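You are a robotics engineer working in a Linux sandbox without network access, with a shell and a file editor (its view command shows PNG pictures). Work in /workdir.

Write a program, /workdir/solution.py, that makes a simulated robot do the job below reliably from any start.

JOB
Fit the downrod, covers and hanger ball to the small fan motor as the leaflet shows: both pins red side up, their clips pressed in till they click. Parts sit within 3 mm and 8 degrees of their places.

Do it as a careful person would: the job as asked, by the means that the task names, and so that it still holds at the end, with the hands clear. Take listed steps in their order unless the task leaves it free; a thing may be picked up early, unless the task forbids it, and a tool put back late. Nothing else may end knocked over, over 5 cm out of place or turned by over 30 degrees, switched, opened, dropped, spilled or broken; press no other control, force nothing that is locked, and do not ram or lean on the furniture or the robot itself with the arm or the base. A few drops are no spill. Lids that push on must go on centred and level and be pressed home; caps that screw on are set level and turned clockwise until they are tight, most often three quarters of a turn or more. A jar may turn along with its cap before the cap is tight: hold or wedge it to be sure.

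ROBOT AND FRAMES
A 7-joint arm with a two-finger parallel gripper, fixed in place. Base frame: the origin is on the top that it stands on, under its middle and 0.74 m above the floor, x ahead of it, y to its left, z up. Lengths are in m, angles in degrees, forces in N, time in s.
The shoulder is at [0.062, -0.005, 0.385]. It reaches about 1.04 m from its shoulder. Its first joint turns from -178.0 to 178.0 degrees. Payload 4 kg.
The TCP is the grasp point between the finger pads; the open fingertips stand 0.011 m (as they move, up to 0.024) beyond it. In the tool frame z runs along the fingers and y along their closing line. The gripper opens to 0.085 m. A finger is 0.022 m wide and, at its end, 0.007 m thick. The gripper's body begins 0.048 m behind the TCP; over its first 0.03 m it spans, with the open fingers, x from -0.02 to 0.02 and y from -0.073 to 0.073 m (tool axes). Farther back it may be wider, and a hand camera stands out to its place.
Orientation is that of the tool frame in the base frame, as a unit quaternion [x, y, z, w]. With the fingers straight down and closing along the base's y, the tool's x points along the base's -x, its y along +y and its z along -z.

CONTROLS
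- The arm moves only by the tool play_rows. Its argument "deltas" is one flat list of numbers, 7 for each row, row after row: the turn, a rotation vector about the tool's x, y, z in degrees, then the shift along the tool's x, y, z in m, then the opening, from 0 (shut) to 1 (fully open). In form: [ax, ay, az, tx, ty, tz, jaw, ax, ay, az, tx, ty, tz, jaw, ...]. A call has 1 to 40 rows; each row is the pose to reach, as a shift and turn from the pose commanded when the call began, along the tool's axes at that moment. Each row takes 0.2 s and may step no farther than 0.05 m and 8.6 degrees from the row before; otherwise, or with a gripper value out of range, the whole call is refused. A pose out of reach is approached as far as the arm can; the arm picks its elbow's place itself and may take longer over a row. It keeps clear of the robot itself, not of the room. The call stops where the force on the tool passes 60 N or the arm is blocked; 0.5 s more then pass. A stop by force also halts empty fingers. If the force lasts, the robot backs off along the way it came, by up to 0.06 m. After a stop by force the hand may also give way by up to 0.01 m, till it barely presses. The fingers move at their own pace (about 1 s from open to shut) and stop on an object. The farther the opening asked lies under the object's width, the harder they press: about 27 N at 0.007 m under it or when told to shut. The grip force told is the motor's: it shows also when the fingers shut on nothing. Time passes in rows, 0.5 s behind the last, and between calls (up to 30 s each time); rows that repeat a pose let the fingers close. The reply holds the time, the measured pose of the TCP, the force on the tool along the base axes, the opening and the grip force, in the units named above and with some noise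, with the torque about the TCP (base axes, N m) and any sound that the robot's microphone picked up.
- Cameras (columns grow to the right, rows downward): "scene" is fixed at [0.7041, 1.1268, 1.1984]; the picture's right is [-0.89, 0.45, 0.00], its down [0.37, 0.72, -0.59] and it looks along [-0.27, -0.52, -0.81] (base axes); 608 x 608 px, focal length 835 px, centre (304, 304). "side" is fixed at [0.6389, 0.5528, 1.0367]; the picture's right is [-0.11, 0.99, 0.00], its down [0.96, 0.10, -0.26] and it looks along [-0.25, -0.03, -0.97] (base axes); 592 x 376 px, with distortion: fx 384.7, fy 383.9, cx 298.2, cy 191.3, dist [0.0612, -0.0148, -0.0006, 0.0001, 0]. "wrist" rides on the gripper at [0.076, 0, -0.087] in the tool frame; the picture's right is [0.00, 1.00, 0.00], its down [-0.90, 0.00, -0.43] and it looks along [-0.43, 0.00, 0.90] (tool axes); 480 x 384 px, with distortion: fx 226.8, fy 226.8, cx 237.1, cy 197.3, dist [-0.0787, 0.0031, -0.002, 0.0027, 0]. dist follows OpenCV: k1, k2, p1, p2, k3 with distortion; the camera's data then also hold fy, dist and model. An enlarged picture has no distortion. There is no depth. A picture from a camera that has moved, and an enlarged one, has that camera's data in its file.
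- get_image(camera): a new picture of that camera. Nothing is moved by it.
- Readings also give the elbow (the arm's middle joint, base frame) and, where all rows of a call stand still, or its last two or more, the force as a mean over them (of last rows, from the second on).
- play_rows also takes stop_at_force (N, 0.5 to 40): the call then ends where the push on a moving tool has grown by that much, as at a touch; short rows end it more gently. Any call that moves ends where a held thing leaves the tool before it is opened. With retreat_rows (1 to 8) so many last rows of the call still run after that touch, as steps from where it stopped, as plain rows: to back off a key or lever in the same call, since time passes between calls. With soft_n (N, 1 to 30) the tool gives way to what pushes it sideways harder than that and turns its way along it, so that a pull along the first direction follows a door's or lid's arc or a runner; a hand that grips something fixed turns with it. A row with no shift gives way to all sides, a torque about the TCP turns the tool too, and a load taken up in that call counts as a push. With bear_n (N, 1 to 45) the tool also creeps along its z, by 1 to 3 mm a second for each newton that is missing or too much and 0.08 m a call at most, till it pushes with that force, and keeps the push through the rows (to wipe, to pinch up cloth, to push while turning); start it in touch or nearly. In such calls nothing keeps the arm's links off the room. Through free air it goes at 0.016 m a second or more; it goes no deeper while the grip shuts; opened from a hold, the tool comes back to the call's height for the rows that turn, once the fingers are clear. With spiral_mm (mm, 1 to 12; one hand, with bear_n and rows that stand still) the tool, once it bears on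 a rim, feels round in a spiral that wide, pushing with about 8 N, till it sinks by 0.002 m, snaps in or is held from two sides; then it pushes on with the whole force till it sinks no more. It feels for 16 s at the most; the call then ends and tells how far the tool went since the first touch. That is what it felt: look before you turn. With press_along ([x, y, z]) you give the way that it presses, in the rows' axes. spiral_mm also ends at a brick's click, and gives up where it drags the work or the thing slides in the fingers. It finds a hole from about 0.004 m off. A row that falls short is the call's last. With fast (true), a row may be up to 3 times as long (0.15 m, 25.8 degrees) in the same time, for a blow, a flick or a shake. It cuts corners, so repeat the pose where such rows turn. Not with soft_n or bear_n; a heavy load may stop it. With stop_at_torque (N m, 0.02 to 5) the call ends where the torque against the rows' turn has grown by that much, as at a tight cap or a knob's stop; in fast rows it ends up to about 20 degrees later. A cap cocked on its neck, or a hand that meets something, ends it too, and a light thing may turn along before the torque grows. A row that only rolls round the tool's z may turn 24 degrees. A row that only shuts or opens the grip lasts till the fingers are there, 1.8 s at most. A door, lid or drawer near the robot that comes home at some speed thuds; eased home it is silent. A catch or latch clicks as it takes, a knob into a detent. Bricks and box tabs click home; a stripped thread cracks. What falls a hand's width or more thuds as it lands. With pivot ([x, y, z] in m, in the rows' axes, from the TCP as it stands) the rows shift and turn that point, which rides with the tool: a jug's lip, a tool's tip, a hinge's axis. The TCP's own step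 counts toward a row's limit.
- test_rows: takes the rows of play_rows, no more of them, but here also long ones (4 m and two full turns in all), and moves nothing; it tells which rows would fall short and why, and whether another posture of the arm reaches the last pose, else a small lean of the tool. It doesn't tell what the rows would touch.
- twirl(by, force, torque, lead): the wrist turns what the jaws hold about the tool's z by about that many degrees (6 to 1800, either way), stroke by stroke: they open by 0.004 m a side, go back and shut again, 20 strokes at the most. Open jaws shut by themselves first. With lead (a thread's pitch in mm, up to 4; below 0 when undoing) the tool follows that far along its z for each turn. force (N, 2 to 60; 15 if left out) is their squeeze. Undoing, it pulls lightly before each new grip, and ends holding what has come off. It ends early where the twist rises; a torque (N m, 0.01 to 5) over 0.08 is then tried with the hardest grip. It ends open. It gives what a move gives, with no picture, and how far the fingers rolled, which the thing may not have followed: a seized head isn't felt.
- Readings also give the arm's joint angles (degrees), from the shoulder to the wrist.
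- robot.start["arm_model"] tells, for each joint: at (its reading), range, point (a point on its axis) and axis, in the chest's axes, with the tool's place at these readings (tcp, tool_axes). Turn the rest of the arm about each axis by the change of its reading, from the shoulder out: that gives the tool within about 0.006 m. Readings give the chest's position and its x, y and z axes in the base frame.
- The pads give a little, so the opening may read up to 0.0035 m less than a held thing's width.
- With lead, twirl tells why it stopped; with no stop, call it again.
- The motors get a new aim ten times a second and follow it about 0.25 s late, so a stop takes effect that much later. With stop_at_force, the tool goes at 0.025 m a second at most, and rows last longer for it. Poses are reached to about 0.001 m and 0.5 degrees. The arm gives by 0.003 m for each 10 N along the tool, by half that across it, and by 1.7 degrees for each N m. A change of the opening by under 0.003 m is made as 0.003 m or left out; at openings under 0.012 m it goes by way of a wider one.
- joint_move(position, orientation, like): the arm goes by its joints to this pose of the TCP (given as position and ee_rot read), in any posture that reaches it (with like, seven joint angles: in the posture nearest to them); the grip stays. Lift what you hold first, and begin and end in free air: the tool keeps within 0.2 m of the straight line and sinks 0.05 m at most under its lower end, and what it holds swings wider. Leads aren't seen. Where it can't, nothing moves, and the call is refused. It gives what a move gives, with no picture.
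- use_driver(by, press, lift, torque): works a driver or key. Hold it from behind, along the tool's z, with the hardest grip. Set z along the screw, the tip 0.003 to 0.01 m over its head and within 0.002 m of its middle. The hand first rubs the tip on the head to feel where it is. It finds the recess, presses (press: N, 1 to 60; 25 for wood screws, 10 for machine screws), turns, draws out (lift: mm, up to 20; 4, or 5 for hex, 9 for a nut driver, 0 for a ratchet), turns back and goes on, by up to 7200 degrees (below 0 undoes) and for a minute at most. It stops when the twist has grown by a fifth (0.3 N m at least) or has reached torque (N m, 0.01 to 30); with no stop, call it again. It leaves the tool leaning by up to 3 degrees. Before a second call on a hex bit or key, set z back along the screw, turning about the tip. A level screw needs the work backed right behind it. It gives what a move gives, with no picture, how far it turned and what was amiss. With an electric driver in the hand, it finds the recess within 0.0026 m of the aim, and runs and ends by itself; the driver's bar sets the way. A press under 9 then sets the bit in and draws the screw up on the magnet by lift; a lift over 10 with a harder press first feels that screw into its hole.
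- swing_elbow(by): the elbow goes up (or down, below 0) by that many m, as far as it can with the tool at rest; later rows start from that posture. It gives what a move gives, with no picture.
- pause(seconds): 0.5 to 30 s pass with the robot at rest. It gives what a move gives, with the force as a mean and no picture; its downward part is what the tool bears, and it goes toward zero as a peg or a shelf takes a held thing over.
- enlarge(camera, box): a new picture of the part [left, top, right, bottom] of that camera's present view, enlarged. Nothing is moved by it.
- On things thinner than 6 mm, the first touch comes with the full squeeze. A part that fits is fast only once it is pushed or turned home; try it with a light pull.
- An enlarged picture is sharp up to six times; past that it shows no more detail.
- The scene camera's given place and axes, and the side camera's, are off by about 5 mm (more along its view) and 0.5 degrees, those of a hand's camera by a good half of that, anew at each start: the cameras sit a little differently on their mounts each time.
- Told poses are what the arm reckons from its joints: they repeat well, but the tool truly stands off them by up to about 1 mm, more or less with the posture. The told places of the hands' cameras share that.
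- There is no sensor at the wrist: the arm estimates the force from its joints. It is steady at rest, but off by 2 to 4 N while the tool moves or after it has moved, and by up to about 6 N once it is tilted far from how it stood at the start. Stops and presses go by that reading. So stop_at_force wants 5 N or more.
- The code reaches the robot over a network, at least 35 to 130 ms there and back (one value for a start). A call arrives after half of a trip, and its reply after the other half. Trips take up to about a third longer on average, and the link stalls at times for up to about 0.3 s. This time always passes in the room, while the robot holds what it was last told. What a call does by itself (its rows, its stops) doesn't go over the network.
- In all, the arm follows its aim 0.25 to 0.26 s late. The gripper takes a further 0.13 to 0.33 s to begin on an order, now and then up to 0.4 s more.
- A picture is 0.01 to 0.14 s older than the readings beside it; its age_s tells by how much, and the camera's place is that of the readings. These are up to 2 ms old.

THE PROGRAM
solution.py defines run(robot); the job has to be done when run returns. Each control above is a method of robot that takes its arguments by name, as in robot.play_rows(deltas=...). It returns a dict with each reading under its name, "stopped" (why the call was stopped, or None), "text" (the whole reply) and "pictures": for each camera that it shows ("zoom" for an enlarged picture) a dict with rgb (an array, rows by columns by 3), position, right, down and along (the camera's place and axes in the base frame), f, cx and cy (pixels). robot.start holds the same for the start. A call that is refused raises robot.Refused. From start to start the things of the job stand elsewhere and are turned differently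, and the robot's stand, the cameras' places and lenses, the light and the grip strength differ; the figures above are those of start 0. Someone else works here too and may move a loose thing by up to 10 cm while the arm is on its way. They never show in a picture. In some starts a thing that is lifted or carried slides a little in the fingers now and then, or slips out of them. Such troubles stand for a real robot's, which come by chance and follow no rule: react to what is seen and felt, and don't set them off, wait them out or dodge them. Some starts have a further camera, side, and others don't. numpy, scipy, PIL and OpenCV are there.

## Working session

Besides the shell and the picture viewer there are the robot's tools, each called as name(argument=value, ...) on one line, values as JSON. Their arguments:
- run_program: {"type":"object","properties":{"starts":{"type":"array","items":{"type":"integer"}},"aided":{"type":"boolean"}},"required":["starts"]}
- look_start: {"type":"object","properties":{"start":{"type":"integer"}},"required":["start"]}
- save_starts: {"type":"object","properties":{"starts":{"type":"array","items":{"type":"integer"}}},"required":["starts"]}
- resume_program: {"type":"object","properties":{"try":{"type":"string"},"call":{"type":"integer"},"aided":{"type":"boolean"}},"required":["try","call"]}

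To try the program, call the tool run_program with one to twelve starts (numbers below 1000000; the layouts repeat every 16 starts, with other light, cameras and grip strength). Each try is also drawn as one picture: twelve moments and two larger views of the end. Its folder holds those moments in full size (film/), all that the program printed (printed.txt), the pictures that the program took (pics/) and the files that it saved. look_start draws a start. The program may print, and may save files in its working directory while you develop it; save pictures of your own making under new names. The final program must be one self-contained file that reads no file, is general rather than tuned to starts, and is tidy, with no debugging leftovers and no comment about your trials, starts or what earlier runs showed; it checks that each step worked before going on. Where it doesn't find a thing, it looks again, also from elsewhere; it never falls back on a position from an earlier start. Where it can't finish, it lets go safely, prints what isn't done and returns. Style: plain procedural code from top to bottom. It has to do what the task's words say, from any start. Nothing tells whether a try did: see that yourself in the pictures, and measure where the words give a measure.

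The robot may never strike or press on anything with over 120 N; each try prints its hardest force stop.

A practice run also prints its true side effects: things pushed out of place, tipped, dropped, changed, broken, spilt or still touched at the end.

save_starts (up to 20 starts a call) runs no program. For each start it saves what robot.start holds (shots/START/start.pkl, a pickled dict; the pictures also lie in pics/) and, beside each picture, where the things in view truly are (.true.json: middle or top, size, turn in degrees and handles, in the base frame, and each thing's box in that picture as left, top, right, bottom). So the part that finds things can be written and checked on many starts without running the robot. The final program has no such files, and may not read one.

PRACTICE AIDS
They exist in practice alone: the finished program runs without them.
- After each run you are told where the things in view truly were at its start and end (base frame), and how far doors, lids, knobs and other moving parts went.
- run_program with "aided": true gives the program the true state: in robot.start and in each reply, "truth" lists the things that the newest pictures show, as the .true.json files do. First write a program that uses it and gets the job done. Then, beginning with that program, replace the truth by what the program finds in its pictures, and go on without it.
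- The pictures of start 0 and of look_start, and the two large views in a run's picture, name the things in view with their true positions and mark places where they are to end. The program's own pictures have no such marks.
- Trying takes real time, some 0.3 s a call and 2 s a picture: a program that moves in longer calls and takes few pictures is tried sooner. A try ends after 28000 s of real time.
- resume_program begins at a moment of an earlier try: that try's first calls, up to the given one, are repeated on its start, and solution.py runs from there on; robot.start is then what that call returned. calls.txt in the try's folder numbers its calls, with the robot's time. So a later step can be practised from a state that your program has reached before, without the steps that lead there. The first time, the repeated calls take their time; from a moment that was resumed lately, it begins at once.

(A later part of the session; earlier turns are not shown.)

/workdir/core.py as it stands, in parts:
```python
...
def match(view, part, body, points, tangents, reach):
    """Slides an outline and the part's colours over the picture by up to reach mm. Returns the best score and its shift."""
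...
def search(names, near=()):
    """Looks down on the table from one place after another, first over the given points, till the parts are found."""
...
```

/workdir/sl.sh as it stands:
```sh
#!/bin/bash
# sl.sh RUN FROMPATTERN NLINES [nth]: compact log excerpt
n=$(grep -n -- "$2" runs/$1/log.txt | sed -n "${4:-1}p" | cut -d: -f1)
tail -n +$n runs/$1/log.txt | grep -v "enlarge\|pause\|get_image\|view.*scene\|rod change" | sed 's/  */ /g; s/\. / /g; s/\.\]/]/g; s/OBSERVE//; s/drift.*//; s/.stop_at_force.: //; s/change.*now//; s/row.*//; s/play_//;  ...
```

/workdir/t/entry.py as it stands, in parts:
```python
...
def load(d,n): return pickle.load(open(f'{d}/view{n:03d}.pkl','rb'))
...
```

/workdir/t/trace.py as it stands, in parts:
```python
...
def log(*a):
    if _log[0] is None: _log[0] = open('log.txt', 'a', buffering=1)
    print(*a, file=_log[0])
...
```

run_program(starts=[288,289,290,291,292,293,294,295,296,297,298,299], aided=true)

```text
start 288: the program ran to its end; ended at 838 s after 584 calls; force stops 0; side effects: none; picture: runs/039_start288/film.png
truly, at the start (base frame, m): short downrod middle [0.217, 0.665, 0.085], turned 115.0 degrees; cross pin middle [0.151, 0.723, 0.012], turned -53.0 degrees; coupling cover middle [0.302, 0.675, 0.053], turned 2.0 degrees; trim ring middle [0.382, 0.227, 0.014], turned -148.0 degrees; white canopy middle [0.219, 0.284, 0.035], turned -157.0 degrees; hanger ball middle [0.227, 0.765, 0.035], turned 60.0 degrees; cross pin middle [0.487, 0.557, 0.01], turned 171.0 degrees; downrod leaflet middle [0.002, 0.454, 0.133], turned 88.0 degrees; small fan motor middle [0.282, 0.49, 0.066], turned 90.0 degrees
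truly, at the end (base frame, m): short downrod middle [0.282, 0.49, 0.167], turned 90.0 degrees; cross pin middle [0.282, 0.49, 0.107], turned 90.0 degrees; coupling cover middle [0.283, 0.489, 0.126], turned 1.0 degrees; trim ring middle [0.282, 0.489, 0.149], turned 166.0 degrees; white canopy middle [0.282, 0.49, 0.181], turned -52.0 degrees; hanger ball middle [0.282, 0.489, 0.22], turned 90.0 degrees; cross pin middle [0.282, 0.489, 0.227], turned 90.0 degrees; spring clip middle [0.279, 0.469, 0.237], turned 89.0 degrees; small fan motor middle [0.282, 0.49, 0.066], turned 90.0 degrees; green kit board middle [0.312, 0.49, 0.017], turned 90.0 degrees; downrod leaflet middle [0.002, 0.454, 0.133], turned 88.0 degrees
The lower clip is in, but does not seem to stand square.

start 289: the program ran to its end; ended at 954 s after 632 calls; force stops 0; side effects: none; picture: runs/039_start289/film.png
truly, at the start (base frame, m): short downrod middle [0.615, -0.167, 0.085], turned 25.0 degrees; cross pin middle [0.452, -0.389, 0.014], turned 156.0 degrees; coupling cover middle [0.787, -0.363, 0.053], turned -99.0 degrees; trim ring middle [0.28, -0.405, 0.014], turned 96.0 degrees; white canopy middle [0.205, -0.197, 0.035], turned 0.0 degrees; hanger ball middle [0.715, -0.177, 0.035], turned -30.0 degrees; cross pin middle [0.732, -0.257, 0.014], turned 51.0 degrees; downrod leaflet middle [0.454, 0.046, 0.133], turned 5.0 degrees; small fan motor middle [0.44, -0.232, 0.066], turned 0.0 degrees; green kit board middle [0.44, -0.262, 0.017], turned 0.0 degrees
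truly, at the end (base frame, m): short downrod middle [0.44, -0.233, 0.167], turned 0.0 degrees; cross pin middle [0.44, -0.233, 0.227], turned 1.0 degrees; coupling cover middle [0.44, -0.232, 0.126], turned -163.0 degrees; trim ring middle [0.439, -0.232, 0.149], turned -109.0 degrees; white canopy middle [0.441, -0.232, 0.181], turned 90.0 degrees; hanger ball middle [0.44, -0.233, 0.22], turned 1.0 degrees; cross pin middle [0.44, -0.232, 0.107], turned 0.0 degrees; spring clip middle [0.42, -0.23, 0.237], turned 1.0 degrees; small fan motor middle [0.44, -0.232, 0.066], turned 0.0 degrees; green kit board middle [0.44, -0.262, 0.017], turned 0.0 degrees; downrod leaflet middle [0.454, 0.046, 0.133], turned 5.0 degrees
Trying again: the canopy slipped out of the fingers.
Trying again: the upper pin slipped out of the fingers.

start 290: the program ran to its end; ended at 912 s after 622 calls; force stops 0; side effects: none; picture: runs/039_start290/film.png
truly, at the start (base frame, m): short downrod middle [0.385, -0.183, 0.085], turned -155.0 degrees; cross pin middle [0.222, -0.157, 0.014], turned -80.0 degrees; coupling cover middle [0.367, 0.004, 0.053], turned -107.0 degrees; trim ring middle [0.884, 0.056, 0.014], turned 13.0 degrees; white canopy middle [0.782, -0.199, 0.035], turned -85.0 degrees; hanger ball middle [0.285, -0.173, 0.035], turned 150.0 degrees; cross pin middle [0.629, 0.037, 0.014], turned -99.0 degrees; spring clip middle [0.764, -0.006, 0.034], turned -180.0 degrees; spring clip middle [0.704, -0.006, 0.034], turned -180.0 degrees; downrod leaflet middle [0.59, -0.391, 0.133], turned 178.0 degrees; small fan motor middle [0.56, -0.118, 0.066], turned 180.0 degrees; green kit board middle [0.56, -0.088, 0.017], turned 180.0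 degrees
truly, at the end (base frame, m): short downrod middle [0.56, -0.118, 0.167], turned 180.0 degrees; cross pin middle [0.56, -0.118, 0.107], turned -180.0 degrees; coupling cover middle [0.561, -0.117, 0.126], turned 164.0 degrees; trim ring middle [0.561, -0.118, 0.149], turned -1.0 degrees; white canopy middle [0.56, -0.117, 0.181], turned -86.0 degrees; hanger ball middle [0.56, -0.118, 0.22], turned 180.0 degrees; cross pin middle [0.56, -0.118, 0.227], turned 180.0 degrees; spring clip middle [0.58, -0.121, 0.237], turned 179.0 degrees; small fan motor middle [0.56, -0.118, 0.066], turned -180.0 degrees; green kit board middle [0.56, -0.088, 0.017], turned -180.0 degrees; downrod leaflet middle [0.59, -0.391, 0.133], turned 178.0 degrees

start 291: the program ran to its end; ended at 998 s after 665 calls; force stops 0; side effects: none; picture: runs/039_start291/film.png
truly, at the start (base frame, m): short downrod middle [0.553, 0.317, 0.085], turned 70.0 degrees; cross pin middle [0.66, 0.051, 0.005], turned 47.0 degrees; coupling cover middle [0.785, 0.234, 0.053], turned -162.0 degrees; trim ring middle [0.538, -0.064, 0.013], turned 180.0 degrees; white canopy middle [0.306, -0.032, 0.035], turned -25.0 degrees; hanger ball middle [0.631, 0.381, 0.035], turned 15.0 degrees; cross pin middle [0.68, 0.349, 0.014], turned 36.0 degrees; spring clip middle [0.41, -0.076, 0.034], turned 45.0 degrees; spring clip middle [0.452, -0.034, 0.034], turned 45.0 degrees; downrod leaflet middle [0.264, 0.308, 0.133], turned 42.0 degrees; small fan motor middle [0.475, 0.147, 0.066], turned 45.0 degrees; green kit board middle [0.496, 0.126, 0.017], turned 45.0 degrees
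truly, at the end (base frame, m): short downrod middle [0.476, 0.147, 0.167], turned 47.0 degrees; cross pin middle [0.475, 0.147, 0.227], turned 47.0 degrees; coupling cover middle [0.476, 0.147, 0.126], turned -133.0 degrees; trim ring middle [0.476, 0.147, 0.149], turned -176.0 degrees; white canopy middle [0.477, 0.147, 0.181], turned 126.0 degrees; hanger ball middle [0.475, 0.147, 0.22], turned 47.0 degrees; cross pin middle [0.475, 0.147, 0.107], turned 46.0 degrees; spring clip middle [0.459, 0.134, 0.237], turned 46.0 degrees; small fan motor middle [0.475, 0.147, 0.066], turned 45.0 degrees; green kit board middle [0.496, 0.126, 0.017], turned 45.0 degrees; downrod leaflet middle [0.264, 0.308, 0.133], turned 42.0 degrees
Trying again: the cover slipped out of the fingers.
Trying again: the ball slipped out of the fingers.

start 292: the program ran to its end; ended at 922 s after 632 calls; force stops 0; side effects: none; picture: runs/039_start292/film.png
truly, at the start (base frame, m): short downrod middle [0.588, 0.352, 0.085], turned 70.0 degrees; cross pin middle [0.663, 0.5, 0.014], turned -45.0 degrees; coupling cover middle [0.776, 0.198, 0.053], turned -172.0 degrees; trim ring middle [0.542, -0.068, 0.012], turned -85.0 degrees; white canopy middle [0.332, -0.085, 0.035], turned 135.0 degrees; hanger ball middle [0.666, 0.416, 0.035], turned 15.0 degrees; cross pin middle [0.704, 0.112, 0.013], turned 158.0 degrees; spring clip middle [0.445, -0.041, 0.034], turned 45.0 degrees; spring clip middle [0.487, 0.001, 0.034], turned 45.0 degrees; small fan motor middle [0.51, 0.183, 0.066], turned 45.0 degrees; green kit board middle [0.532, 0.161, 0.017], turned 45.0 degrees
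truly, at the end (base frame, m): short downrod middle [0.51, 0.182, 0.167], turned 47.0 degrees; cross pin middle [0.511, 0.182, 0.227], turned 47.0 degrees; coupling cover middle [0.51, 0.182, 0.126], turned -172.0 degrees; trim ring middle [0.51, 0.182, 0.149], turned -70.0 degrees; white canopy middle [0.51, 0.182, 0.181], turned -73.0 degrees; hanger ball middle [0.51, 0.182, 0.22], turned 47.0 degrees; cross pin middle [0.511, 0.183, 0.107], turned 46.0 degrees; spring clip middle [0.494, 0.17, 0.237], turned 46.0 degrees; small fan motor middle [0.51, 0.182, 0.066], turned 45.0 degrees; green kit board middle [0.532, 0.161, 0.017], turned 45.0 degrees; downrod leaflet middle [0.305, 0.38, 0.133], turned 49.0 degrees
Trying again: the canopy is not seen where it was.

start 293: the program ran to its end; ended at 983 s after 672 calls; force stops 0; side effects: none; picture: runs/039_start293/film.png
truly, at the start (base frame, m): short downrod middle [0.588, 0.282, 0.085], turned 70.0 degrees; cross pin middle [0.589, 0.347, 0.014], turned 33.0 degrees; coupling cover middle [0.824, 0.292, 0.053], turned 8.0 degrees; trim ring middle [0.232, -0.176, 0.005], turned 54.0 degrees; white canopy middle [0.303, -0.006, 0.035], turned -169.0 degrees; hanger ball middle [0.666, 0.345, 0.035], turned 15.0 degrees; cross pin middle [0.765, 0.092, 0.011], turned 10.0 degrees; small fan motor middle [0.511, 0.112, 0.066], turned 45.0 degrees; green kit board middle [0.532, 0.091, 0.017], turned 45.0 degrees; downrod leaflet middle [0.333, 0.325, 0.133], turned 49.0 degrees
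truly, at the end (base frame, m): short downrod middle [0.511, 0.112, 0.167], turned 46.0 degrees; cross pin middle [0.511, 0.112, 0.107], turned 45.0 degrees; coupling cover middle [0.51, 0.112, 0.126], turned -22.0 degrees; trim ring middle [0.51, 0.111, 0.149], turned -127.0 degrees; white canopy middle [0.511, 0.112, 0.181], turned -48.0 degrees; hanger ball middle [0.51, 0.111, 0.22], turned 46.0 degrees; cross pin middle [0.51, 0.111, 0.227], turned 46.0 degrees; spring clip middle [0.494, 0.099, 0.237], turned 46.0 degrees; small fan motor middle [0.51, 0.112, 0.066], turned 45.0 degrees; green kit board middle [0.532, 0.091, 0.017], turned 45.0 degrees; downrod leaflet middle [0.333, 0.325, 0.133], turned 49.0 degrees
Trying again: the upper pin slipped out of the fingers.

start 294: the program ran to its end; ended at 880 s after 610 calls; force stops 0; side effects: none; picture: runs/039_start294/film.png
truly, at the start (base frame, m): short downrod middle [0.588, 0.282, 0.085], turned 70.0 degrees; cross pin middle [0.623, 0.254, 0.014], turned 51.0 degrees; coupling cover middle [0.783, 0.294, 0.053], turned 81.0 degrees; trim ring middle [0.487, -0.166, 0.014], turned -86.0 degrees; white canopy middle [0.34, -0.049, 0.035], turned 3.0 degrees; hanger ball middle [0.666, 0.345, 0.035], turned 15.0 degrees; cross pin middle [0.615, 0.017, 0.014], turned -162.0 degrees; small fan motor middle [0.511, 0.112, 0.066], turned 45.0 degrees
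truly, at the end (base frame, m): short downrod middle [0.511, 0.112, 0.167], turned 46.0 degrees; cross pin middle [0.511, 0.112, 0.107], turned 45.0 degrees; coupling cover middle [0.511, 0.112, 0.126], turned 51.0 degrees; trim ring middle [0.511, 0.112, 0.149], turned 18.0 degrees; white canopy middle [0.512, 0.112, 0.181], turned 139.0 degrees; hanger ball middle [0.511, 0.112, 0.22], turned 46.0 degrees; cross pin middle [0.511, 0.112, 0.227], turned 46.0 degrees; spring clip middle [0.495, 0.1, 0.237], turned 46.0 degrees; small fan motor middle [0.511, 0.112, 0.066], turned 45.0 degrees; green kit board middle [0.532, 0.091, 0.017], turned 45.0 degrees; downrod leaflet middle [0.323, 0.327, 0.133], turned 53.0 degrees

start 295: the program ran to its end; ended at 1018 s after 668 calls; force stops 0; side effects: none; picture: runs/039_start295/film.png
truly, at the start (base frame, m): short downrod middle [0.217, 0.615, 0.085], turned 115.0 degrees; cross pin middle [0.278, 0.588, 0.014], turned -106.0 degrees; coupling cover middle [0.47, 0.771, 0.051], turned 128.0 degrees; trim ring middle [0.481, 0.341, 0.012], turned -15.0 degrees; white canopy middle [0.318, 0.097, 0.035], turned -140.0 degrees; hanger ball middle [0.227, 0.715, 0.035], turned 60.0 degrees; cross pin middle [0.369, 0.649, 0.014], turned -32.0 degrees; spring clip middle [0.394, 0.236, 0.034], turned 90.0 degrees; spring clip middle [0.394, 0.296, 0.034], turned 90.0 degrees
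truly, at the end (base frame, m): short downrod middle [0.282, 0.44, 0.167], turned 93.0 degrees; cross pin middle [0.282, 0.44, 0.107], turned 91.0 degrees; coupling cover middle [0.283, 0.44, 0.126], turned 129.0 degrees; trim ring middle [0.282, 0.44, 0.149], turned 17.0 degrees; white canopy middle [0.284, 0.441, 0.181], turned 13.0 degrees; hanger ball middle [0.282, 0.44, 0.22], turned 93.0 degrees; cross pin middle [0.282, 0.44, 0.227], turned 93.0 degrees; spring clip middle [0.28, 0.42, 0.237], turned 92.0 degrees; small fan motor middle [0.282, 0.44, 0.066], turned 90.0 degrees; green kit board middle [0.312, 0.44, 0.017], turned 90.0 degrees; downrod leaflet middle [0.006, 0.464, 0.133], turned 85.0 degrees

start 296: the program ran to its end; ended at 1995 s after 1460 calls; force stops 0; side effects: none; picture: runs/039_start296/film.png
truly, at the start (base frame, m): short downrod middle [0.588, 0.352, 0.085], turned 70.0 degrees; cross pin middle [0.858, 0.34, 0.013], turned -85.0 degrees; coupling cover middle [0.714, 0.211, 0.053], turned 40.0 degrees; trim ring middle [0.344, -0.121, 0.014], turned 112.0 degrees; white canopy middle [0.329, 0.07, 0.035], turned -12.0 degrees; hanger ball middle [0.666, 0.416, 0.035], turned 15.0 degrees; cross pin middle [0.814, 0.232, 0.016], turned -45.0 degrees; spring clip middle [0.445, -0.041, 0.034], turned 45.0 degrees; small fan motor middle [0.51, 0.183, 0.066], turned 45.0 degrees; green kit board middle [0.532, 0.161, 0.017], turned 45.0 degrees
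truly, at the end (base frame, m): short downrod middle [0.529, 0.162, 0.167], turned 59.0 degrees; cross pin middle [0.533, 0.164, 0.227], turned 60.0 degrees; coupling cover middle [0.529, 0.162, 0.126], turned 36.0 degrees; trim ring middle [0.529, 0.162, 0.149], turned 91.0 degrees; white canopy middle [0.528, 0.162, 0.181], turned 121.0 degrees; hanger ball middle [0.531, 0.161, 0.22], turned 60.0 degrees; cross pin middle [0.527, 0.165, 0.107], turned 56.0 degrees; spring clip middle [0.513, 0.151, 0.229], turned 63.0 degrees; small fan motor middle [0.526, 0.164, 0.066], turned 55.0 degrees; downrod leaflet middle [0.306, 0.363, 0.133], turned 39.0 degrees; green kit board middle [0.534, 0.16, 0.017], turned 45.0 degrees
Trying again: the upper pin slipped out of the fingers.
Trying again: the upper clip did not click.
Trying again: the upper clip did not click.
Trying again: the upper clip did not click.
Stopped: not found: upper pin. Not fitted: upper clip.

start 297: the program ran to its end; ended at 628 s after 323 calls; force stops 0; side effects: none; picture: runs/039_start297/film.png
truly, at the start (base frame, m): short downrod middle [0.588, 0.352, 0.085], turned 70.0 degrees; cross pin middle [0.622, 0.039, 0.014], turned -137.0 degrees; coupling cover middle [0.825, 0.349, 0.053], turned 66.0 degrees; trim ring middle [0.499, -0.078, 0.014], turned 12.0 degrees; white canopy middle [0.339, 0.073, 0.035], turned -35.0 degrees; hanger ball middle [0.666, 0.416, 0.035], turned 15.0 degrees; cross pin middle [0.556, -0.021, 0.012], turned -31.0 degrees; small fan motor middle [0.51, 0.183, 0.066], turned 45.0 degrees; downrod leaflet middle [0.32, 0.391, 0.133], turned 34.0 degrees; green kit board middle [0.532, 0.161, 0.017], turned 45.0 degrees
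truly, at the end (base frame, m): short downrod middle [0.511, 0.183, 0.167], turned 45.0 degrees; cross pin middle [0.622, 0.039, 0.014], turned -137.0 degrees; coupling cover middle [0.933, 0.456, 0.044], turned -162.0 degrees; trim ring middle [0.499, -0.078, 0.014], turned 12.0 degrees; white canopy middle [0.339, 0.073, 0.035], turned -35.0 degrees; hanger ball middle [0.666, 0.416, 0.035], turned 15.0 degrees; cross pin middle [0.51, 0.182, 0.107], turned 45.0 degrees; spring clip middle [0.494, 0.17, 0.117], turned 47.0 degrees; small fan motor middle [0.51, 0.183, 0.066], turned 45.0 degrees; downrod leaflet middle [0.32, 0.391, 0.133], turned 34.0 degrees; green kit board middle [0.532, 0.161, 0.017], turned 45.0 degrees
Trying again: the cover slipped out of the fingers.
Stopped: not found: cover. Not fitted: cover, ring, canopy, ball, upper pin, upper clip.

start 298: the program ran to its end; ended at 920 s after 641 calls; force stops 0; side effects: none; picture: runs/039_start298/film.png
truly, at the start (base frame, m): short downrod middle [0.624, 0.388, 0.085], turned 70.0 degrees; cross pin middle [0.771, 0.169, 0.011], turned -86.0 degrees; coupling cover middle [0.867, 0.318, 0.053], turned -4.0 degrees; trim ring middle [0.561, -0.02, 0.014], turned 142.0 degrees; white canopy middle [0.355, 0.076, 0.035], turned 45.0 degrees; hanger ball middle [0.701, 0.451, 0.035], turned 15.0 degrees; cross pin middle [0.599, 0.072, 0.014], turned -160.0 degrees; spring clip middle [0.48, -0.006, 0.034], turned 45.0 degrees; spring clip middle [0.523, 0.037, 0.034], turned 45.0 degrees; downrod leaflet middle [0.348, 0.371, 0.133], turned 44.0 degrees; small fan motor middle [0.546, 0.218, 0.066], turned 45.0 degrees; green kit board middle [0.567, 0.197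, 0.017], turned 45.0 degrees
truly, at the end (base frame, m): short downrod middle [0.546, 0.217, 0.167], turned 46.0 degrees; cross pin middle [0.546, 0.218, 0.107], turned 45.0 degrees; coupling cover middle [0.547, 0.217, 0.126], turned 11.0 degrees; trim ring middle [0.547, 0.218, 0.149], turned 171.0 degrees; white canopy middle [0.547, 0.217, 0.181], turned 148.0 degrees; hanger ball middle [0.546, 0.217, 0.22], turned 47.0 degrees; cross pin middle [0.546, 0.217, 0.227], turned 46.0 degrees; spring clip middle [0.529, 0.205, 0.237], turned 46.0 degrees; small fan motor middle [0.546, 0.218, 0.066], turned 45.0 degrees; green kit board middle [0.567, 0.197, 0.017], turned 45.0 degrees; downrod leaflet middle [0.348, 0.371, 0.133], turned 44.0 degrees

start 299: the program ran to its end; ended at 837 s after 572 calls; force stops 0; side effects: none; picture: runs/039_start299/film.png
truly, at the start (base frame, m): short downrod middle [0.217, 0.615, 0.085], turned 115.0 degrees; cross pin middle [0.45, 0.42, 0.014], turned 179.0 degrees; coupling cover middle [0.383, 0.773, 0.053], turned -88.0 degrees; trim ring middle [0.468, 0.322, 0.014], turned -14.0 degrees; white canopy middle [0.275, 0.238, 0.035], turned -142.0 degrees; hanger ball middle [0.227, 0.715, 0.035], turned 60.0 degrees; cross pin middle [0.467, 0.536, 0.013], turned -23.0 degrees; spring clip middle [0.394, 0.296, 0.034], turned 90.0 degrees; small fan motor middle [0.282, 0.44, 0.066], turned 90.0 degrees; green kit board middle [0.312, 0.44, 0.017], turned 90.0 degrees
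truly, at the end (base frame, m): short downrod middle [0.282, 0.44, 0.167], turned 91.0 degrees; cross pin middle [0.282, 0.44, 0.107], turned 90.0 degrees; coupling cover middle [0.282, 0.439, 0.126], turned -89.0 degrees; trim ring middle [0.282, 0.438, 0.149], turned 31.0 degrees; white canopy middle [0.282, 0.44, 0.181], turned -20.0 degrees; hanger ball middle [0.282, 0.44, 0.22], turned 91.0 degrees; cross pin middle [0.282, 0.44, 0.227], turned 91.0 degrees; spring clip middle [0.279, 0.419, 0.237], turned 92.0 degrees; small fan motor middle [0.282, 0.44, 0.066], turned 90.0 degrees; green kit board middle [0.312, 0.44, 0.017], turned 90.0 degrees; downrod leaflet middle [-0.002, 0.464, 0.133], turned 83.0 degrees
```

```bash
cd /workdir; python3 -m t.endst 039; python3 -m t.lowroll2 039; python3 -m t.cx lower 039 | cut -c1-160; grep -h TROUBLE runs/039_*/log.txt | sort | uniq -c
```

```text
039_start288 | pinL(0,0,107) y+0 t0 | clipL(-20,3,117) y-5 t0 | ball(-1,0,220) y+0 t0 | pinU(-1,0,227) y+0 t0 | clipU(-21,3,237) y-1 t0
039_start289 | pinL(0,0,107) y+0 t2 | clipL(-20,3,118) y-2 t1 | ball(0,-1,220) y+1 t0 | pinU(0,-1,227) y+1 t0 | clipU(-20,2,237) y+1 t0
039_start290 | pinL(0,0,107) y+0 t5 | clipL(-20,4,117) y+1 t5 | ball(0,0,220) y+0 t0 | pinU(0,0,227) y+0 t0 | clipU(-20,3,237) y-1 t0
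039_start291 | pinL(0,-0,107) y+1 t0 | clipL(-20,3,118) y+1 t0 | ball(0,-0,220) y+2 t0 | pinU(0,-0,227) y+2 t0 | clipU(-21,2,237) y+1 t0
039_start292 | pinL(1,0,107) y+1 t0 | clipL(-20,3,117) y-2 t0 | ball(0,0,220) y+2 t0 | pinU(1,-1,227) y+2 t0 | clipU(-20,3,237) y+1 t0
039_start293 | pinL(1,-1,107) y+0 t0 | clipL(-20,3,117) y-1 t1 | ball(-1,-1,220) y+1 t0 | pinU(-1,-1,227) y+1 t0 | clipU(-21,2,237) y+1 t0
039_start294 | pinL(0,0,107) y+0 t0 | clipL(-21,4,117) y-1 t1 | ball(0,0,220) y+1 t0 | pinU(0,0,227) y+1 t0 | clipU(-20,3,237) y+1 t0
039_start295 | pinL(0,0,107) y+1 t15 | clipL(-20,0,118) y+1 t15 | ball(0,0,220) y+3 t0 | pinU(0,0,227) y+3 t0 | clipU(-20,2,237) y+2 t0
039_start296 | pinL(1,-0,107) y+1 t52 | clipL(-21,4,117) y-1 t0 | ball(0,-6,220) y+5 t3 | pinU(4,-6,227) y+5 t62 | clipU(-18,3,229) y+8 t62
039_start297 | pinL(-1,-1,107) y+0 t0 | clipL(-21,2,117) y+2 t0 | - | - | -
039_start298 | pinL(0,0,107) y+0 t1 | clipL(-21,4,117) y-1 t1 | ball(-1,-1,220) y+2 t0 | pinU(-1,-1,227) y+1 t0 | clipU(-21,3,237) y+1 t0
039_start299 | pinL(0,0,107) y+0 t0 | clipL(-20,3,117) y-2 t0 | ball(0,0,220) y+1 t0 | pinU(0,0,227) y+1 t0 | clipU(-21,3,237) y+2 t0
039 288 cover off [-1. -1.] []0
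039 289 cover off [0. 0.] []1 [push_through upper pin]4 [inspect_clip upper cli]2
039 290 cover off [ 0. -1.] []2 [push_through upper pin]5 [push_through upper pin]2 [let_go upper pin]6
039 291 cover off [ 2.1 -0.7] []1
039 292 cover off [0.7 0.7] []0
039 293 cover off [0. 0.] []1 [slide_home ball]3 [slide_home ball]0 [push_through upper pin]2 [let_go upper pin]0
039 294 cover off [0. 0.] []1 [lift ball]3 [slide_home ball]5 [push_through upper pin]1
039 295 cover off [0. 0.] []0 [press_down upper clip ]3 [press_down upper clip ]6 [inspect_clip upper cli]15
039 296 cover off [0.7 0.7] []0 [inspect_clip upper cli]2 [press_down upper clip ]5 [press_down upper clip ]7 [press_down upper clip ]9 [press_down upper clip ]11 [press_down upper clip ]13 [inspect_clip upper cli]28 [roll_upright upper pin]39 [press_down upper clip ]41 [press_down upper clip ]43 [press_down upper clip ]45 [press_down upper clip ]47 [press_down upper clip ]49 [roll_upright upper pin]47 [let_go upper pin]50 [press_down upper clip ]52
039 298 cover off [-1.4 -0. ] []0 [slide_home cover]2 [slide_home ring]0 [push_through upper pin]3 [push_through upper pin]1
039 299 cover off [ 1. -1.] []1 [lift ball]3 [push_through upper pin]1
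288 yaw -5 hand -0.5 cx -0.0 x [-0.9  0.2 -0.6 -0.7  0.2  0.2 -0.1  0.3  0.2  0.2 -0.8  0.3  0.4] Fz [ 0  0  0  1  3  4  6  8  9 10 10 12 11] lean 31.9
289 yaw -2 hand +0.0 cx +0.3 x [-0.3 -0.2  0.2 -0.2  0.   0.7  0.6  0.6  0.4] Fz [-1 -1  0  2  4  7  9 11 13] lean -22.9
290 yaw +1 hand -1.1 cx -0.0 x [-0.2 -0.5 -0.3 -1.4 -1.5 -0.4 -0.8 -0.6 -0.9 -0.8] Fz [ 0  0  0  2  4  6  6  7  9 10] lean 29.1
291 yaw +1 hand +1.0 cx +0.2 x [ 0.  -0.9 -0.1  0.   0.2 -0.1 -0.7] Fz [0 0 0 1 4 4 7] lean -31.7
292 yaw -2 hand +1.9 cx +0.3 x [-0.1 -0.1 -0.1 -0.1  0.1 -0.1  0.   0.3  0.2  0.8] Fz [ 0  1  0  2  5  7  9  9 12 14] lean 39.9
293 yaw -1 hand -0.1 cx -0.1 x [-1.  -0.8  0.  -0.8 -0.5 -0.5  0.3  0.2] Fz [-1  0 -1  4  6  8 10  9] lean 25.5
294 yaw -1 hand +0.4 cx -0.1 x [-0.1 -0.6 -0.6 -0.6 -0.4  0.2  0.2  0.2  0.3] Fz [ 1 -1 -1  1  4  6  8  9 12] lean -31.8
295 yaw +0 hand +1.0 cx -0.0 x [-0.9 -0.4 -0.7 -0.9 -0.1  0.3 -0.4 -0.2] Fz [0 0 0 1 4 5 6 8] lean 31.7
296 yaw -1 hand +0.1 cx +0.1 x [ 0.2 -0.8 -0.5  0.   0.2  0.3  0.3  0.1 -0.3  0.1  0.   0.3  0.2] Fz [ 0 -1  0  1  4  6  8  8  9 10 12 13 14] lean 30.2
297 yaw +2 hand +0.7 cx -0.1 x [-0.9 -0.5 -0.5 -0.3 -0.1 -0.5 -0.3] Fz [0 0 0 3 6 7 7] lean 31.6
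298 yaw -1 hand +1.9 cx -0.1 x [-0.3 -0.5 -0.6 -0.6 -0.1  0.3  0.2] Fz [0 0 1 2 6 6 6] lean 24.9
299 yaw -2 hand +1.3 cx -0.0 x [-1.2  0.1 -0.2 -1.1 -0.9 -0.6  0.4  0.6  0. ] Fz [ 0 -1  0  0  2  4  6  8 10] lean 31.7
      1 TROUBLE not found: cover
      1 TROUBLE not found: upper pin
      1 TROUBLE the ball slipped out of the fingers
      1 TROUBLE the canopy is not seen where it was
      1 TROUBLE the canopy slipped out of the fingers
      2 TROUBLE the cover slipped out of the fingers
      3 TROUBLE the upper clip did not click
      3 TROUBLE the upper pin slipped out of the fingers
```

```bash
cd /workdir && ./sl.sh 039_start297 "cover slipped" 110 | cut -c1-190
```

```text
TROUBLE the cover slipped out of the fingers
>> recover cover
 #254  t 374.5 [333.3 -103.7 286.8] [-14.9 -42.6 179.8] F [0.1 -2 -2] w 27.9 
>> search
 #255 joint t 377.5 [232.5 -66.7 360.7] [-20.6 -20.3 180] F [0.3 -2.7 -0.1] w 27.9 [24 47 0 47 0 66 0]
 v114 #261 joint t 397.5 [178.9 -33 355.1] [-19.7 -10.2 179.9] F [-0.9 -2.3 -1.1] w 27.9 [25 45 0 49 0 76 0]
 v115 #267 joint t 428.3 [-226.8 -55.6 338.9] [-48 -0.2 -180] F [1.2 -1.8 0.3] w 27.9 [-1 7 2 112 0 61 1]
 v116 v117LIKELIEST cover of 72 q 0.35 colour 0.98 [-215.4 24.2 60.5] [-55.1 69.8 -154.7] cpu 2
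RECOGNISE cover False True [-212.1 17.9 51.9] [-70.1 83.5 180] cpu 2
 v119LIKELIEST cover of 78 q 0.40 colour 0.96 [-173.6 25.3 65] [-126.1 55.4 137.3] cpu 2
RECOGNISE cover False True [-177 31.8 51.9] [-70.1 83.5 180] cpu 2
 v121LIKELIEST cover of 72 q 0.26 colour 0.94 [-186.7 3.8 19.5] [-45.1 -13.9 -0.2] cpu 2
RECOGNISE cover False True [-195 14.2 9] [-45.1 -0 -0] cpu 3
 v123LIKELIEST cover of 74 q 0.32 colour 0.99 [-216.3 27.9 57.5] [-121 70.5 143.9] cpu 2
RECOGNISE cover False True [-225.6 94.7 51.9] [114.9 83.5 -180] cpu 2
 #281 joint t 467.2 [-43.2 -99.4 354.8] [-35.8 -10 -179.9] F [-1 -0.8 0.6] w 27.9 [7 21 -3 91 1 58 -1]
 v125 #287 joint t 501.1 [225.5 -105.4 360] [-23.6 -19.9 179.8] F [-0.6 -1.5 -0.6] w 27.9 [20 49 -2 44 2 68 -1]
 v126 #293 joint t 524.4 [-348.7 -99.8 354.8] [-71.3 -10.1 -179.7] F [1.2 -0.8 -0.2] w 27.9 [-22 -4 5 121 0 52 1]
 v127 v128LIKELIEST cover of 72 q 0.30 colour 1.00 [-194.9 16 52.3] [-24.5 77 -82.3] cpu 2
RECOGNISE cover False True [-206.2 7.2 51.9] [-135.1 83.5 -180] cpu 3
 v130LIKELIEST cover of 72 q 0.32 colour 0.98 [-229.8 35.1 63.2] [-170.5 55 137.8] cpu 2
RECOGNISE cover False True [-231.5 25.6 51.9] [-115.1 83.5 -180] cpu 3
 v132LIKELIEST cover of 72 q 0.31 colour 0.96 [-189.9 9.5 61] [-169.5 56.8 126.4] cpu 3
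RECOGNISE cover False True [-190.9 22.5 51.9] [-115.1 83.5 -180] cpu 3
 v134LIKELIEST cover of 72 q 0.31 colour 1.00 [-191 29 69.4] [-95.6 52.7 -161.4] cpu 3
RECOGNISE cover False True [-222.4 42.8 51.9] [-135.1 83.5 -180] cpu 3
 #307 joint t 562.0 [98.8 70.8 354.8] [-12.2 -9.8 -179.9] F [-1.9 -2.2 -2] w 27.9 [31 29 -2 78 1 63 -1]
 v136 #313 joint t 595.6 [-145.3 56.2 338.7] [-24.1 -0.2 179.8] F [1.1 -2.8 -0.2] w 27.9 [22 8 1 112 0 61 0]
 v137 v138LIKELIEST cover of 78 q 0.29 colour 0.93 [-219.1 31.4 47.2] [-5.3 65.7 -26.3] cpu 2
RECOGNISE cover False True [-190.1 113.7 51.9] [89.9 83.5 -180] cpu 3
 v140LIKELIEST cover of 72 q 0.35 colour 0.88 [-227 54.7 52.5] [154.9 82.9 179.5] cpu 3
RECOGNISE cover False True [-173 39.4 9] [-45.1 -0 -0] cpu 3
TROUBLE not found: cover
 #323  {15} t 628.2 [-145.6 56.9 398.9] [-24 -0.2 179.8] F [0.1 -2.2 -3] w 27.9 
END real 1296
```

```bash
cd /workdir && ./sl.sh 039_start295 ">> find_hole upper" 120 | cut -c1-175
```

```text
>> find_hole upper clip
 #626  {6} t 971.4 [-20.9 5.1 281] [-88.3 1.3 179.8] F [2.6 0 2.2] w 1.2 
 v279 ok ['upper clip', 'upper pin', 'ball'] [] 0.94 [[0.94, 0.57], [0.94, 0.33]]  upper clip  [-22 -1.6 222.3] [1.4 0.3 -0.1] misfit [5.4 0.4 0.4]
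 upper pin  [14.9 -0.1 226.3] [2.2 0.7 -0.5] misfit [-0.1 0.5 1]
 ball  [-0.9 -0.5 194.7] [1.6 -0.1 0.2] misfit [-0.1 1.2 0.2]
>> click_home upper clip
>> press_down upper clip 9.883582427999443
 #630  t 974.3 [-20.6 5.1 279.9] [-88.3 1.3 179.8] F [1.7 -0.3 2.2] w 1.2 
 #631  t 975.3 [-20.7 4.9 278.9] [-88.3 1.3 179.8] F [0.8 -0.2 1.7] w 1.2 
 #632  t 976.3 [-20.8 5.2 278] [-88.3 1.3 179.8] F [1.1 -0.1 1.9] w 1.2 
 #633  t 977.4 [-21.5 5.6 276.5] [-88.3 1.3 179.8] F [0.9 -0.1 2.7] w 1.2 
 #634  t 978.4 [-20.8 5.2 275.9] [-88.3 1.3 179.8] F [0.2 -0.2 5.3] w 1.2 
 #635  t 979.4 [-20.5 5 275.7] [-88.3 1.3 179.8] F [0.1 0.2 6.7] w 1.2 
 #636  t 980.5 [-20.9 4.9 275.5] [-88.4 1.4 -179.8] F [-0 0.3 7.8] w 1.2 
 #637  t 981.5 [-21 4.7 275.5] [-88.4 1.4 -179.8] F [0.2 0.4 9.2] w 1.2 
 #638  t 982.5 [-21 4.8 275.5] [-88.4 1.3 -179.6] F [-0.1 0.7 11.1] w 1.6 
 #639  t 983.5 [-20.4 5.2 275.2] [-88.4 1.3 -179.6] F [-1.1 0.3 12.4] w 1.6 
 #640  t 984.6 [-20.9 5.7 274.7] [-88.4 1.3 -179.6] F [-0.4 0.9 13.3] w 1.6 
 #641  t 985.6 [-20.8 5.2 274.2] [-88.4 1.3 -179.6] F [-1.2 2.4 15.7] w 1.6 
 #642  t 986.6 [-21.3 5.8 273.3] [-88.3 1.3 -179.6] F [-0.8 2.1 16.6] w 1.6 
 #643  t 987.6 [-21.9 5.2 269.7] [-88.3 1.4 -179.8] F [-0.9 1.7 14.3] w 1.2 {'heard': 'snap'} 
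 #644  t 989.1 [-21.8 5.2 270.1] [-88.4 1.5 -179.9] F [0.5 -0.2 5.9] w 1.2 
 #645  t 990.1 [-20.3 5.7 270.7] [-88.4 1.5 -179.9] F [-0.1 -0.7 5.6] w 1.2 
 v281 ok ['upper pin', 'ball', 'rod'] [] 0.96 [[0.94, 0.72], [0.97, 0.67]]  upper pin  [14.7 -1.5 227.1] [3.6 -1.9 -9.8] misfit [0.1 0.6 10.2]
 ball  [-0.6 -1.6 194.6] [2.9 -1.4 1.5] misfit [-0.2 1 2.4]
 #649  {8} t 993.8 [-20.3 1.6 271.7] [-88.3 6.5 -179.9] F [0.5 0.7 6.1] w 1.2 
 v283 ok ['upper pin', 'ball', 'rod'] [] 0.94 [[0.96, 0.71], [0.93, 0.67]]  upper pin  [14.3 -2 227.1] [3.6 -2.7 -5.2] misfit [0.1 0.6 6.1]
 ball  [-0.9 -1.8 194.6] [3.4 -1.7 1.9] misfit [-0.2 1.4 3.1]
 #653  {8} t 997.2 [-19.7 -1.2 272.1] [-88.3 10.9 -179.9] F [0.1 1.3 6.3] w 1.2 
 v285 ok ['upper pin', 'ball', 'rod'] [] 0.95 [[0.96, 0.73], [0.95, 0.67]]  upper pin  [15.2 -2.1 227.5] [3.4 -2.7 -0.6] misfit [0.2 0.7 3.3]
 ball  [-0.2 -1.8 195] [3.6 -1.5 1.8] misfit [0.4 0.7 3.1]
>> let_go upper clip
 #657  t 1001.1 [-19.9 -0.9 271.7] [-88.3 11 -180] F [0.5 -0.2 1.6] w 5.6 
 #658  {10} t 1003.0 [-20 1.9 287.2] [-88.3 10.9 -179.9] F [0.3 1 -0.8] w 5.6 
 #659  t 1005.5 [-20.2 2.4 337.2] [-88.3 11 -180] F [-0.5 -1 -0.3] w 5.6 
>> inspect_clip upper clip
 #660  t 1006.9 [-20.2 2.4 339.9] [-88.3 11 -180] F [-0.3 -1.1 0.4] w 5.6 
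 #661 joint t 1010.9 [-62.6 -4.8 339.9] [-178.5 25.2 -180] F [1.3 0.6 3.2] w 5.6 [48 11 1 114 -28 40 -116]
 #662  t 1012.0 [-63.2 -5.2 309.9] [-178.4 25.2 -179.9] F [2.4 1.1 4.2] w 5.6 
 v287 ok ['ball'] [] 0.56 [[0.57, 0.99], [0.57, 1.0]]  ball  [1 0.8 195] [3.6 -1.5 1.8] misfit [0.4 3.6 3.1]
 v289LIKELIEST upper clip of 5 q 0.99 colour 1.00 [-20.6 -1.5 216.7] [1.5 0.6 -0.5] cpu 1
 ok ['upper clip', 'upper pin', 'ball'] [] 0.99 [[0.98, 0.91], [1.0, 0.43]]  upper clip  [-20.9 -0.9 217] [1.3 1 -0.3] misfit [0.8 1.3 1.1]
 upper pin  [16.9 0.6 227.1] [2.6 -1.7 -1] misfit [0.7 0.1 2.3]
 ball  [0.3 0.3 195.2] [3 -0.3 0.3] misfit [0.6 0.3 1.5]
DONE upper clip [0.8 1.3 1.1] [-20.9 -0.9 217] [1.3 1 -0.3]
==== checkpoint upper clip call 667
 #668  {15} t 1018.3 [-62.1 -5.3 371.5] [-178.4 25.3 180] F [1.4 0.2 0.9] w 5.6 
END real 1594
```

```bash
cd /workdir && cat t/lowroll2.py; cat > t/up.py <<'EOF'
# upper clip's in-pad press: force, slide, pin roll, and the lower pin's true tilt before and after
import pickle,sys,re,glob,numpy as np
num=lambda s:np.array([float(x) for x in s.split()])
np.set_printoptions(linewidth=220,precision=1,suppress=True)
P=re.compile(r'#\d+ play_.*? t [\d.]+ \[([^\]]*)\] \[([^\]]*)\] F \[([^\]]*)\] w ([\d.]+)')
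W=lambda ls:[int(m[1]) for l in ls if (m:=re.match(r'\s+view (\d+) scene',l))]
out=[]
for b in sys.argv[1:]:
  for d in sorted(glob.glob(f'runs/{b}_start*')):
    L=open(d+'/log.txt').read().split('\n')
    i=[k for k,l in enumerate(L) if l.startswith('>> click_home upper')]
    if not i: continue
    i=i[0]; pre=[P.search(l) for l in L[:i] if P.search(l)][-1]; steps=[]; snap=False
    for k,l in enumerate(L[i:]):
        if l.startswith('   view'): break
        m=P.search(l)
        if m and not snap: steps.append(m); snap='snap' in l
    pn=[re.search(r'now \[([^\]]*)\] \[([^\]]*)\]',l) for l in L[i:] if 'upper pin change' in l][:1]
    p0=re.search(r'now \[([^\]]*)\] \[([^\]]*)\]',[l for l in L[:i] if 'upper pin change' in l][-1])
    def tilt(v):
        tr=pickle.load(open(f'{d}/view{v:03d}.pkl','rb'))['truth'] or []
        return [t['tilt'] for t in tr if 'pin' in t['name'] and abs(t['centre'][2]-.107)<.004][:1]
    j=[k for k,l in enumerate(L) if k>i and l.startswith('>> inspect_clip')][0]
    F=np.array([num(s[3])-num(pre[3]) for s in steps]); dp=np.array([num(s[1])-num(pre[1]) for s in steps])
    out.append((F[:,2].max(),' '.join(map(str,[d[-3:],'snap' if snap else 'NO  ','Fz %.0f'%F[:,2].max(),'Fy %+.1f'%F[-2,1],'dz %.1f %.1f'%(dp[-2,2],dp[-1,2]),'dy %+.1f'%dp[-2:,1].mean(),'lean %.0f'%num(pre[2])[1],'pin y %+.1f ->'%num(p0[1])[1],pn and '%+.1f roll %+.0f'%(num(pn[0][1])[1],num(pn[0][2])[2]),'low',tilt(W(L[:i])[-1]),tilt(W(L[i:])[0]),tilt(W(L[j:])[0])]))))
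for _,l in sorted(out): print(l)
EOF
python3 -m t.up 033 036 037 038 039
```

```text
# changes of the lower pin's true tilt after its clip is done
import pickle,sys,glob,re,numpy as np
for b in sys.argv[1:]:
  for d in sorted(glob.glob(f'runs/{b}_start*')):
    phase={}; cur=''; on=False
    for l in open(d+'/log.txt'):
        if l.startswith('DONE lower clip'): on=True
        if l.startswith('>>'): cur=l[3:].strip()[:22]
        m=re.match(r'\s+view (\d+) wrist',l)
        if m and on: phase[int(m[1])]=cur
    last=None; out=[]; cov=''
    for n in sorted(phase):
        try: dd=pickle.load(open(f'{d}/view{n:03d}.pkl','rb'))
        except: continue
        tr=dd['truth'] or []
        for t in tr:
            if t['name']=='cross pin' and abs(t['centre'][2]-.107)<.003:
                if last is None or abs(t['tilt']-last)>=2: out.append('[%s]%d'%(phase[n] if last is not None else '',t['tilt'])); last=t['tilt']
        if phase[n]=='let_go cover' and not cov:
            c=[t['centre'] for t in tr if 'cover' in t['name']]; p=[t['centre'] for t in tr if t['name']=='cross pin' and abs(t['centre'][2]-.107)<.003]
            if c and p: cov=str(np.round(1000*(np.array(c[0])-p[0])[:2]@dd['things']['board'][0][:2,:2],1))
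    if cov: print(d[5:].replace('_start',' '),'cover off',cov,*out)
299 snap Fz 3 Fy -1.5 dz -5.1 -6.1 dy -0.2 lean -0 pin y +0.6 -> +0.1 roll -0 low [0] [0] [0]
274 snap Fz 3 Fy +0.0 dz -4.8 -5.6 dy -0.3 lean 1 pin y -0.1 -> -0.3 roll +2 low [0] [0] [0]
265 snap Fz 4 Fy +1.3 dz -4.9 -5.8 dy -0.1 lean 0 pin y -0.3 -> -0.1 roll -1 low [0] [0] [0]
264 snap Fz 4 Fy +0.6 dz -4.1 -4.9 dy +0.4 lean -0 pin y -0.3 -> -0.3 roll -1 low [3] [2] [2]
247 snap Fz 4 Fy +0.6 dz -5.1 -6.1 dy +0.2 lean -0 pin y -0.9 -> -0.4 roll -1 low [1] [1] [1]
266 snap Fz 5 Fy -0.5 dz -4.8 -5.8 dy +0.1 lean -0 pin y -0.3 -> -0.2 roll -0 low [0] [0] [0]
298 snap Fz 5 Fy -0.9 dz -4.5 -5.4 dy +0.2 lean 0 pin y -0.1 -> -0.4 roll -1 low [1] [0] [1]
242 snap Fz 5 Fy +1.2 dz -5.8 -6.9 dy +0.4 lean -0 pin y -0.0 -> -0.6 roll +3 low [2] [1] [1]
259 snap Fz 5 Fy +1.7 dz -5.0 -6.0 dy -0.2 lean -0 pin y -0.3 -> +0.1 roll -1 low [3] [4] [5]
281 snap Fz 6 Fy -1.0 dz -5.1 -5.9 dy +0.8 lean 1 pin y -0.3 -> +0.7 roll -3 low [0] [1] [1]
258 snap Fz 6 Fy -1.8 dz -5.6 -6.8 dy +0.4 lean -2 pin y +0.8 -> +1.0 roll +2 low [0] [3] [0]
283 snap Fz 6 Fy +1.0 dz -4.7 -5.6 dy -0.2 lean 0 pin y +0.5 -> +0.1 roll -0 low [0] [0] [0]
252 snap Fz 6 Fy +0.6 dz -5.1 -5.8 dy +0.0 lean 0 pin y +0.3 -> +0.2 roll +3 low [0] [0] [0]
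257 snap Fz 6 Fy +0.0 dz -4.5 -4.9 dy -0.6 lean -1 pin y +0.6 -> +0.6 roll -1 low [0] [0] [0]
240 snap Fz 6 Fy -1.1 dz -5.2 -6.1 dy +1.6 lean -1 pin y +0.1 -> +0.4 roll -2 low [1] [3] [2]
278 snap Fz 6 Fy +1.0 dz -4.9 -5.9 dy -0.3 lean 0 pin y -0.5 -> -0.1 roll -1 low [1] [0] [0]
262 snap Fz 6 Fy +0.3 dz -5.3 -6.1 dy -0.3 lean 1 pin y +0.3 -> +0.1 roll -1 low [0] [0] [1]
280 snap Fz 7 Fy -0.2 dz -4.2 -5.2 dy +0.0 lean 0 pin y -0.2 -> -0.2 roll -1 low [0] [0] [0]
269 snap Fz 7 Fy +1.1 dz -5.9 -6.6 dy -0.2 lean -1 pin y -0.1 -> -0.2 roll -1 low [0] [0] [0]
268 snap Fz 7 Fy -0.8 dz -5.4 -6.3 dy -0.2 lean -0 pin y +0.5 -> +0.8 roll +5 low [0] [0] [0]
275 snap Fz 7 Fy -1.4 dz -5.2 -6.1 dy +0.1 lean -1 pin y -0.1 -> +0.1 roll -1 low [0] [0] [0]
287 snap Fz 7 Fy +0.0 dz -5.0 -6.0 dy -0.4 lean 2 pin y -0.2 -> +0.0 roll +1 low [0] [0] [0]
290 snap Fz 8 Fy +0.6 dz -5.4 -7.9 dy +0.1 lean -1 pin y -0.2 -> +0.3 roll +2 low [6] [5] [5]
272 snap Fz 8 Fy -1.7 dz -4.9 -6.1 dy -0.1 lean -0 pin y +0.1 -> +0.3 roll -2 low [0] [0] [1]
270 snap Fz 9 Fy -0.2 dz -5.5 -6.1 dy -0.6 lean 1 pin y -0.5 -> +0.0 roll -0 low [0] [0] [0]
254 snap Fz 9 Fy +2.0 dz -5.6 -6.7 dy +0.4 lean -1 pin y -0.3 -> -0.6 roll -1 low [2] [0] [1]
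288 snap Fz 9 Fy -0.5 dz -6.0 -7.0 dy +0.1 lean -0 pin y -0.4 -> -0.0 roll -1 low [0] [0] [0]
292 snap Fz 9 Fy +1.5 dz -5.1 -6.0 dy +0.6 lean 0 pin y +0.4 -> +0.6 roll -2 low [0] [0] [0]
255 snap Fz 9 Fy +0.3 dz -4.5 -7.1 dy +0.5 lean -0 pin y -0.4 -> -0.3 roll -2 low [0] [0] [0]
285 snap Fz 9 Fy +0.8 dz -5.7 -6.4 dy +0.1 lean 0 pin y +0.3 -> +0.4 roll -1 low [0] [0] [0]
282 snap Fz 10 Fy +1.5 dz -4.5 -5.4 dy -0.3 lean 0 pin y -0.9 -> -0.5 roll +1 low [0] [0] [0]
244 snap Fz 10 Fy +0.8 dz -4.9 -5.8 dy +1.4 lean -1 pin y +0.5 -> +0.4 roll -2 low [0] [0] [0]
273 snap Fz 10 Fy +0.6 dz -4.2 -5.2 dy -1.4 lean 1 pin y +2.8 -> +2.5 roll -1 low [18] [19] [20]
239 snap Fz 10 Fy -0.2 dz -5.0 -6.0 dy -0.5 lean -0 pin y +0.2 -> +0.4 roll -1 low [0] [0] [0]
263 snap Fz 10 Fy +2.3 dz -4.4 -5.4 dy +0.1 lean 0 pin y -0.0 -> +0.1 roll +1 low [2] [0] [1]
260 snap Fz 11 Fy +1.3 dz -5.7 -8.7 dy +1.2 lean -0 pin y +0.5 -> +0.8 roll -2 low [0] [0] [0]
271 snap Fz 11 Fy +1.0 dz -5.5 -6.3 dy +0.3 lean -0 pin y -0.1 -> +0.4 roll -1 low [0] [1] [0]
246 snap Fz 11 Fy +0.1 dz -5.6 -8.2 dy -0.8 lean -0 pin y +0.3 -> -0.2 roll -2 low [0] [1] [1]
291 snap Fz 11 Fy +0.1 dz -5.9 -7.0 dy +0.2 lean 0 pin y +0.1 -> -0.6 roll -1 low [0] [0] [0]
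243 snap Fz 11 Fy -2.3 dz -5.4 -6.5 dy +0.1 lean 2 pin y -0.7 -> -0.4 roll +0 low [11] [17] [19]
284 snap Fz 12 Fy +1.1 dz -6.1 -8.5 dy +0.4 lean 0 pin y +0.1 -> -0.2 roll +1 low [3] [2] [1]
279 snap Fz 12 Fy +0.1 dz -5.6 -6.7 dy +1.1 lean 1 pin y -0.7 -> -0.3 roll -2 low [0] [0] [0]
289 snap Fz 12 Fy +1.4 dz -5.8 -6.6 dy +0.0 lean 0 pin y -0.5 -> -0.2 roll -0 low [3] [3] [2]
261 snap Fz 12 Fy -0.7 dz -5.0 -7.8 dy -0.6 lean 0 pin y +0.2 -> -0.8 roll -2 low [0] [0] [1]
241 snap Fz 12 Fy -0.1 dz -5.3 -8.5 dy +0.4 lean 1 pin y -0.0 -> -0.9 roll -5 low [0] [0] [0]
267 snap Fz 13 Fy +0.3 dz -4.8 -5.8 dy +0.6 lean -0 pin y +0.5 -> +0.5 roll -1 low [0] [0] [0]
253 snap Fz 13 Fy +1.7 dz -5.9 -8.9 dy -0.3 lean 0 pin y +1.0 -> -0.1 roll -6 low [1] [1] [6]
245 snap Fz 14 Fy +0.0 dz -5.3 -6.1 dy +1.2 lean 1 pin y +0.0 -> +0.5 roll -1 low [2] [1] [1]
277 snap Fz 14 Fy -0.6 dz -6.1 -6.7 dy +0.7 lean 0 pin y -0.3 -> +0.1 roll +1 low [6] [5] [4]
294 snap Fz 14 Fy +2.1 dz -5.5 -6.5 dy -0.2 lean -0 pin y +0.0 -> -0.1 roll -0 low [1] [0] [0]
295 snap Fz 14 Fy +2.1 dz -7.7 -11.3 dy +0.4 lean 1 pin y -0.1 -> -1.5 roll -10 low [0] [3] [15]
293 snap Fz 15 Fy +1.5 dz -5.0 -7.9 dy +0.0 lean -0 pin y +0.6 -> -0.0 roll -3 low [0] [0] [0]
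296 NO   Fz 33 Fy -1.3 dz -7.6 -7.7 dy -0.3 lean -0 pin y -0.5 -> -1.6 roll -9 low [0] [1] [2]
```

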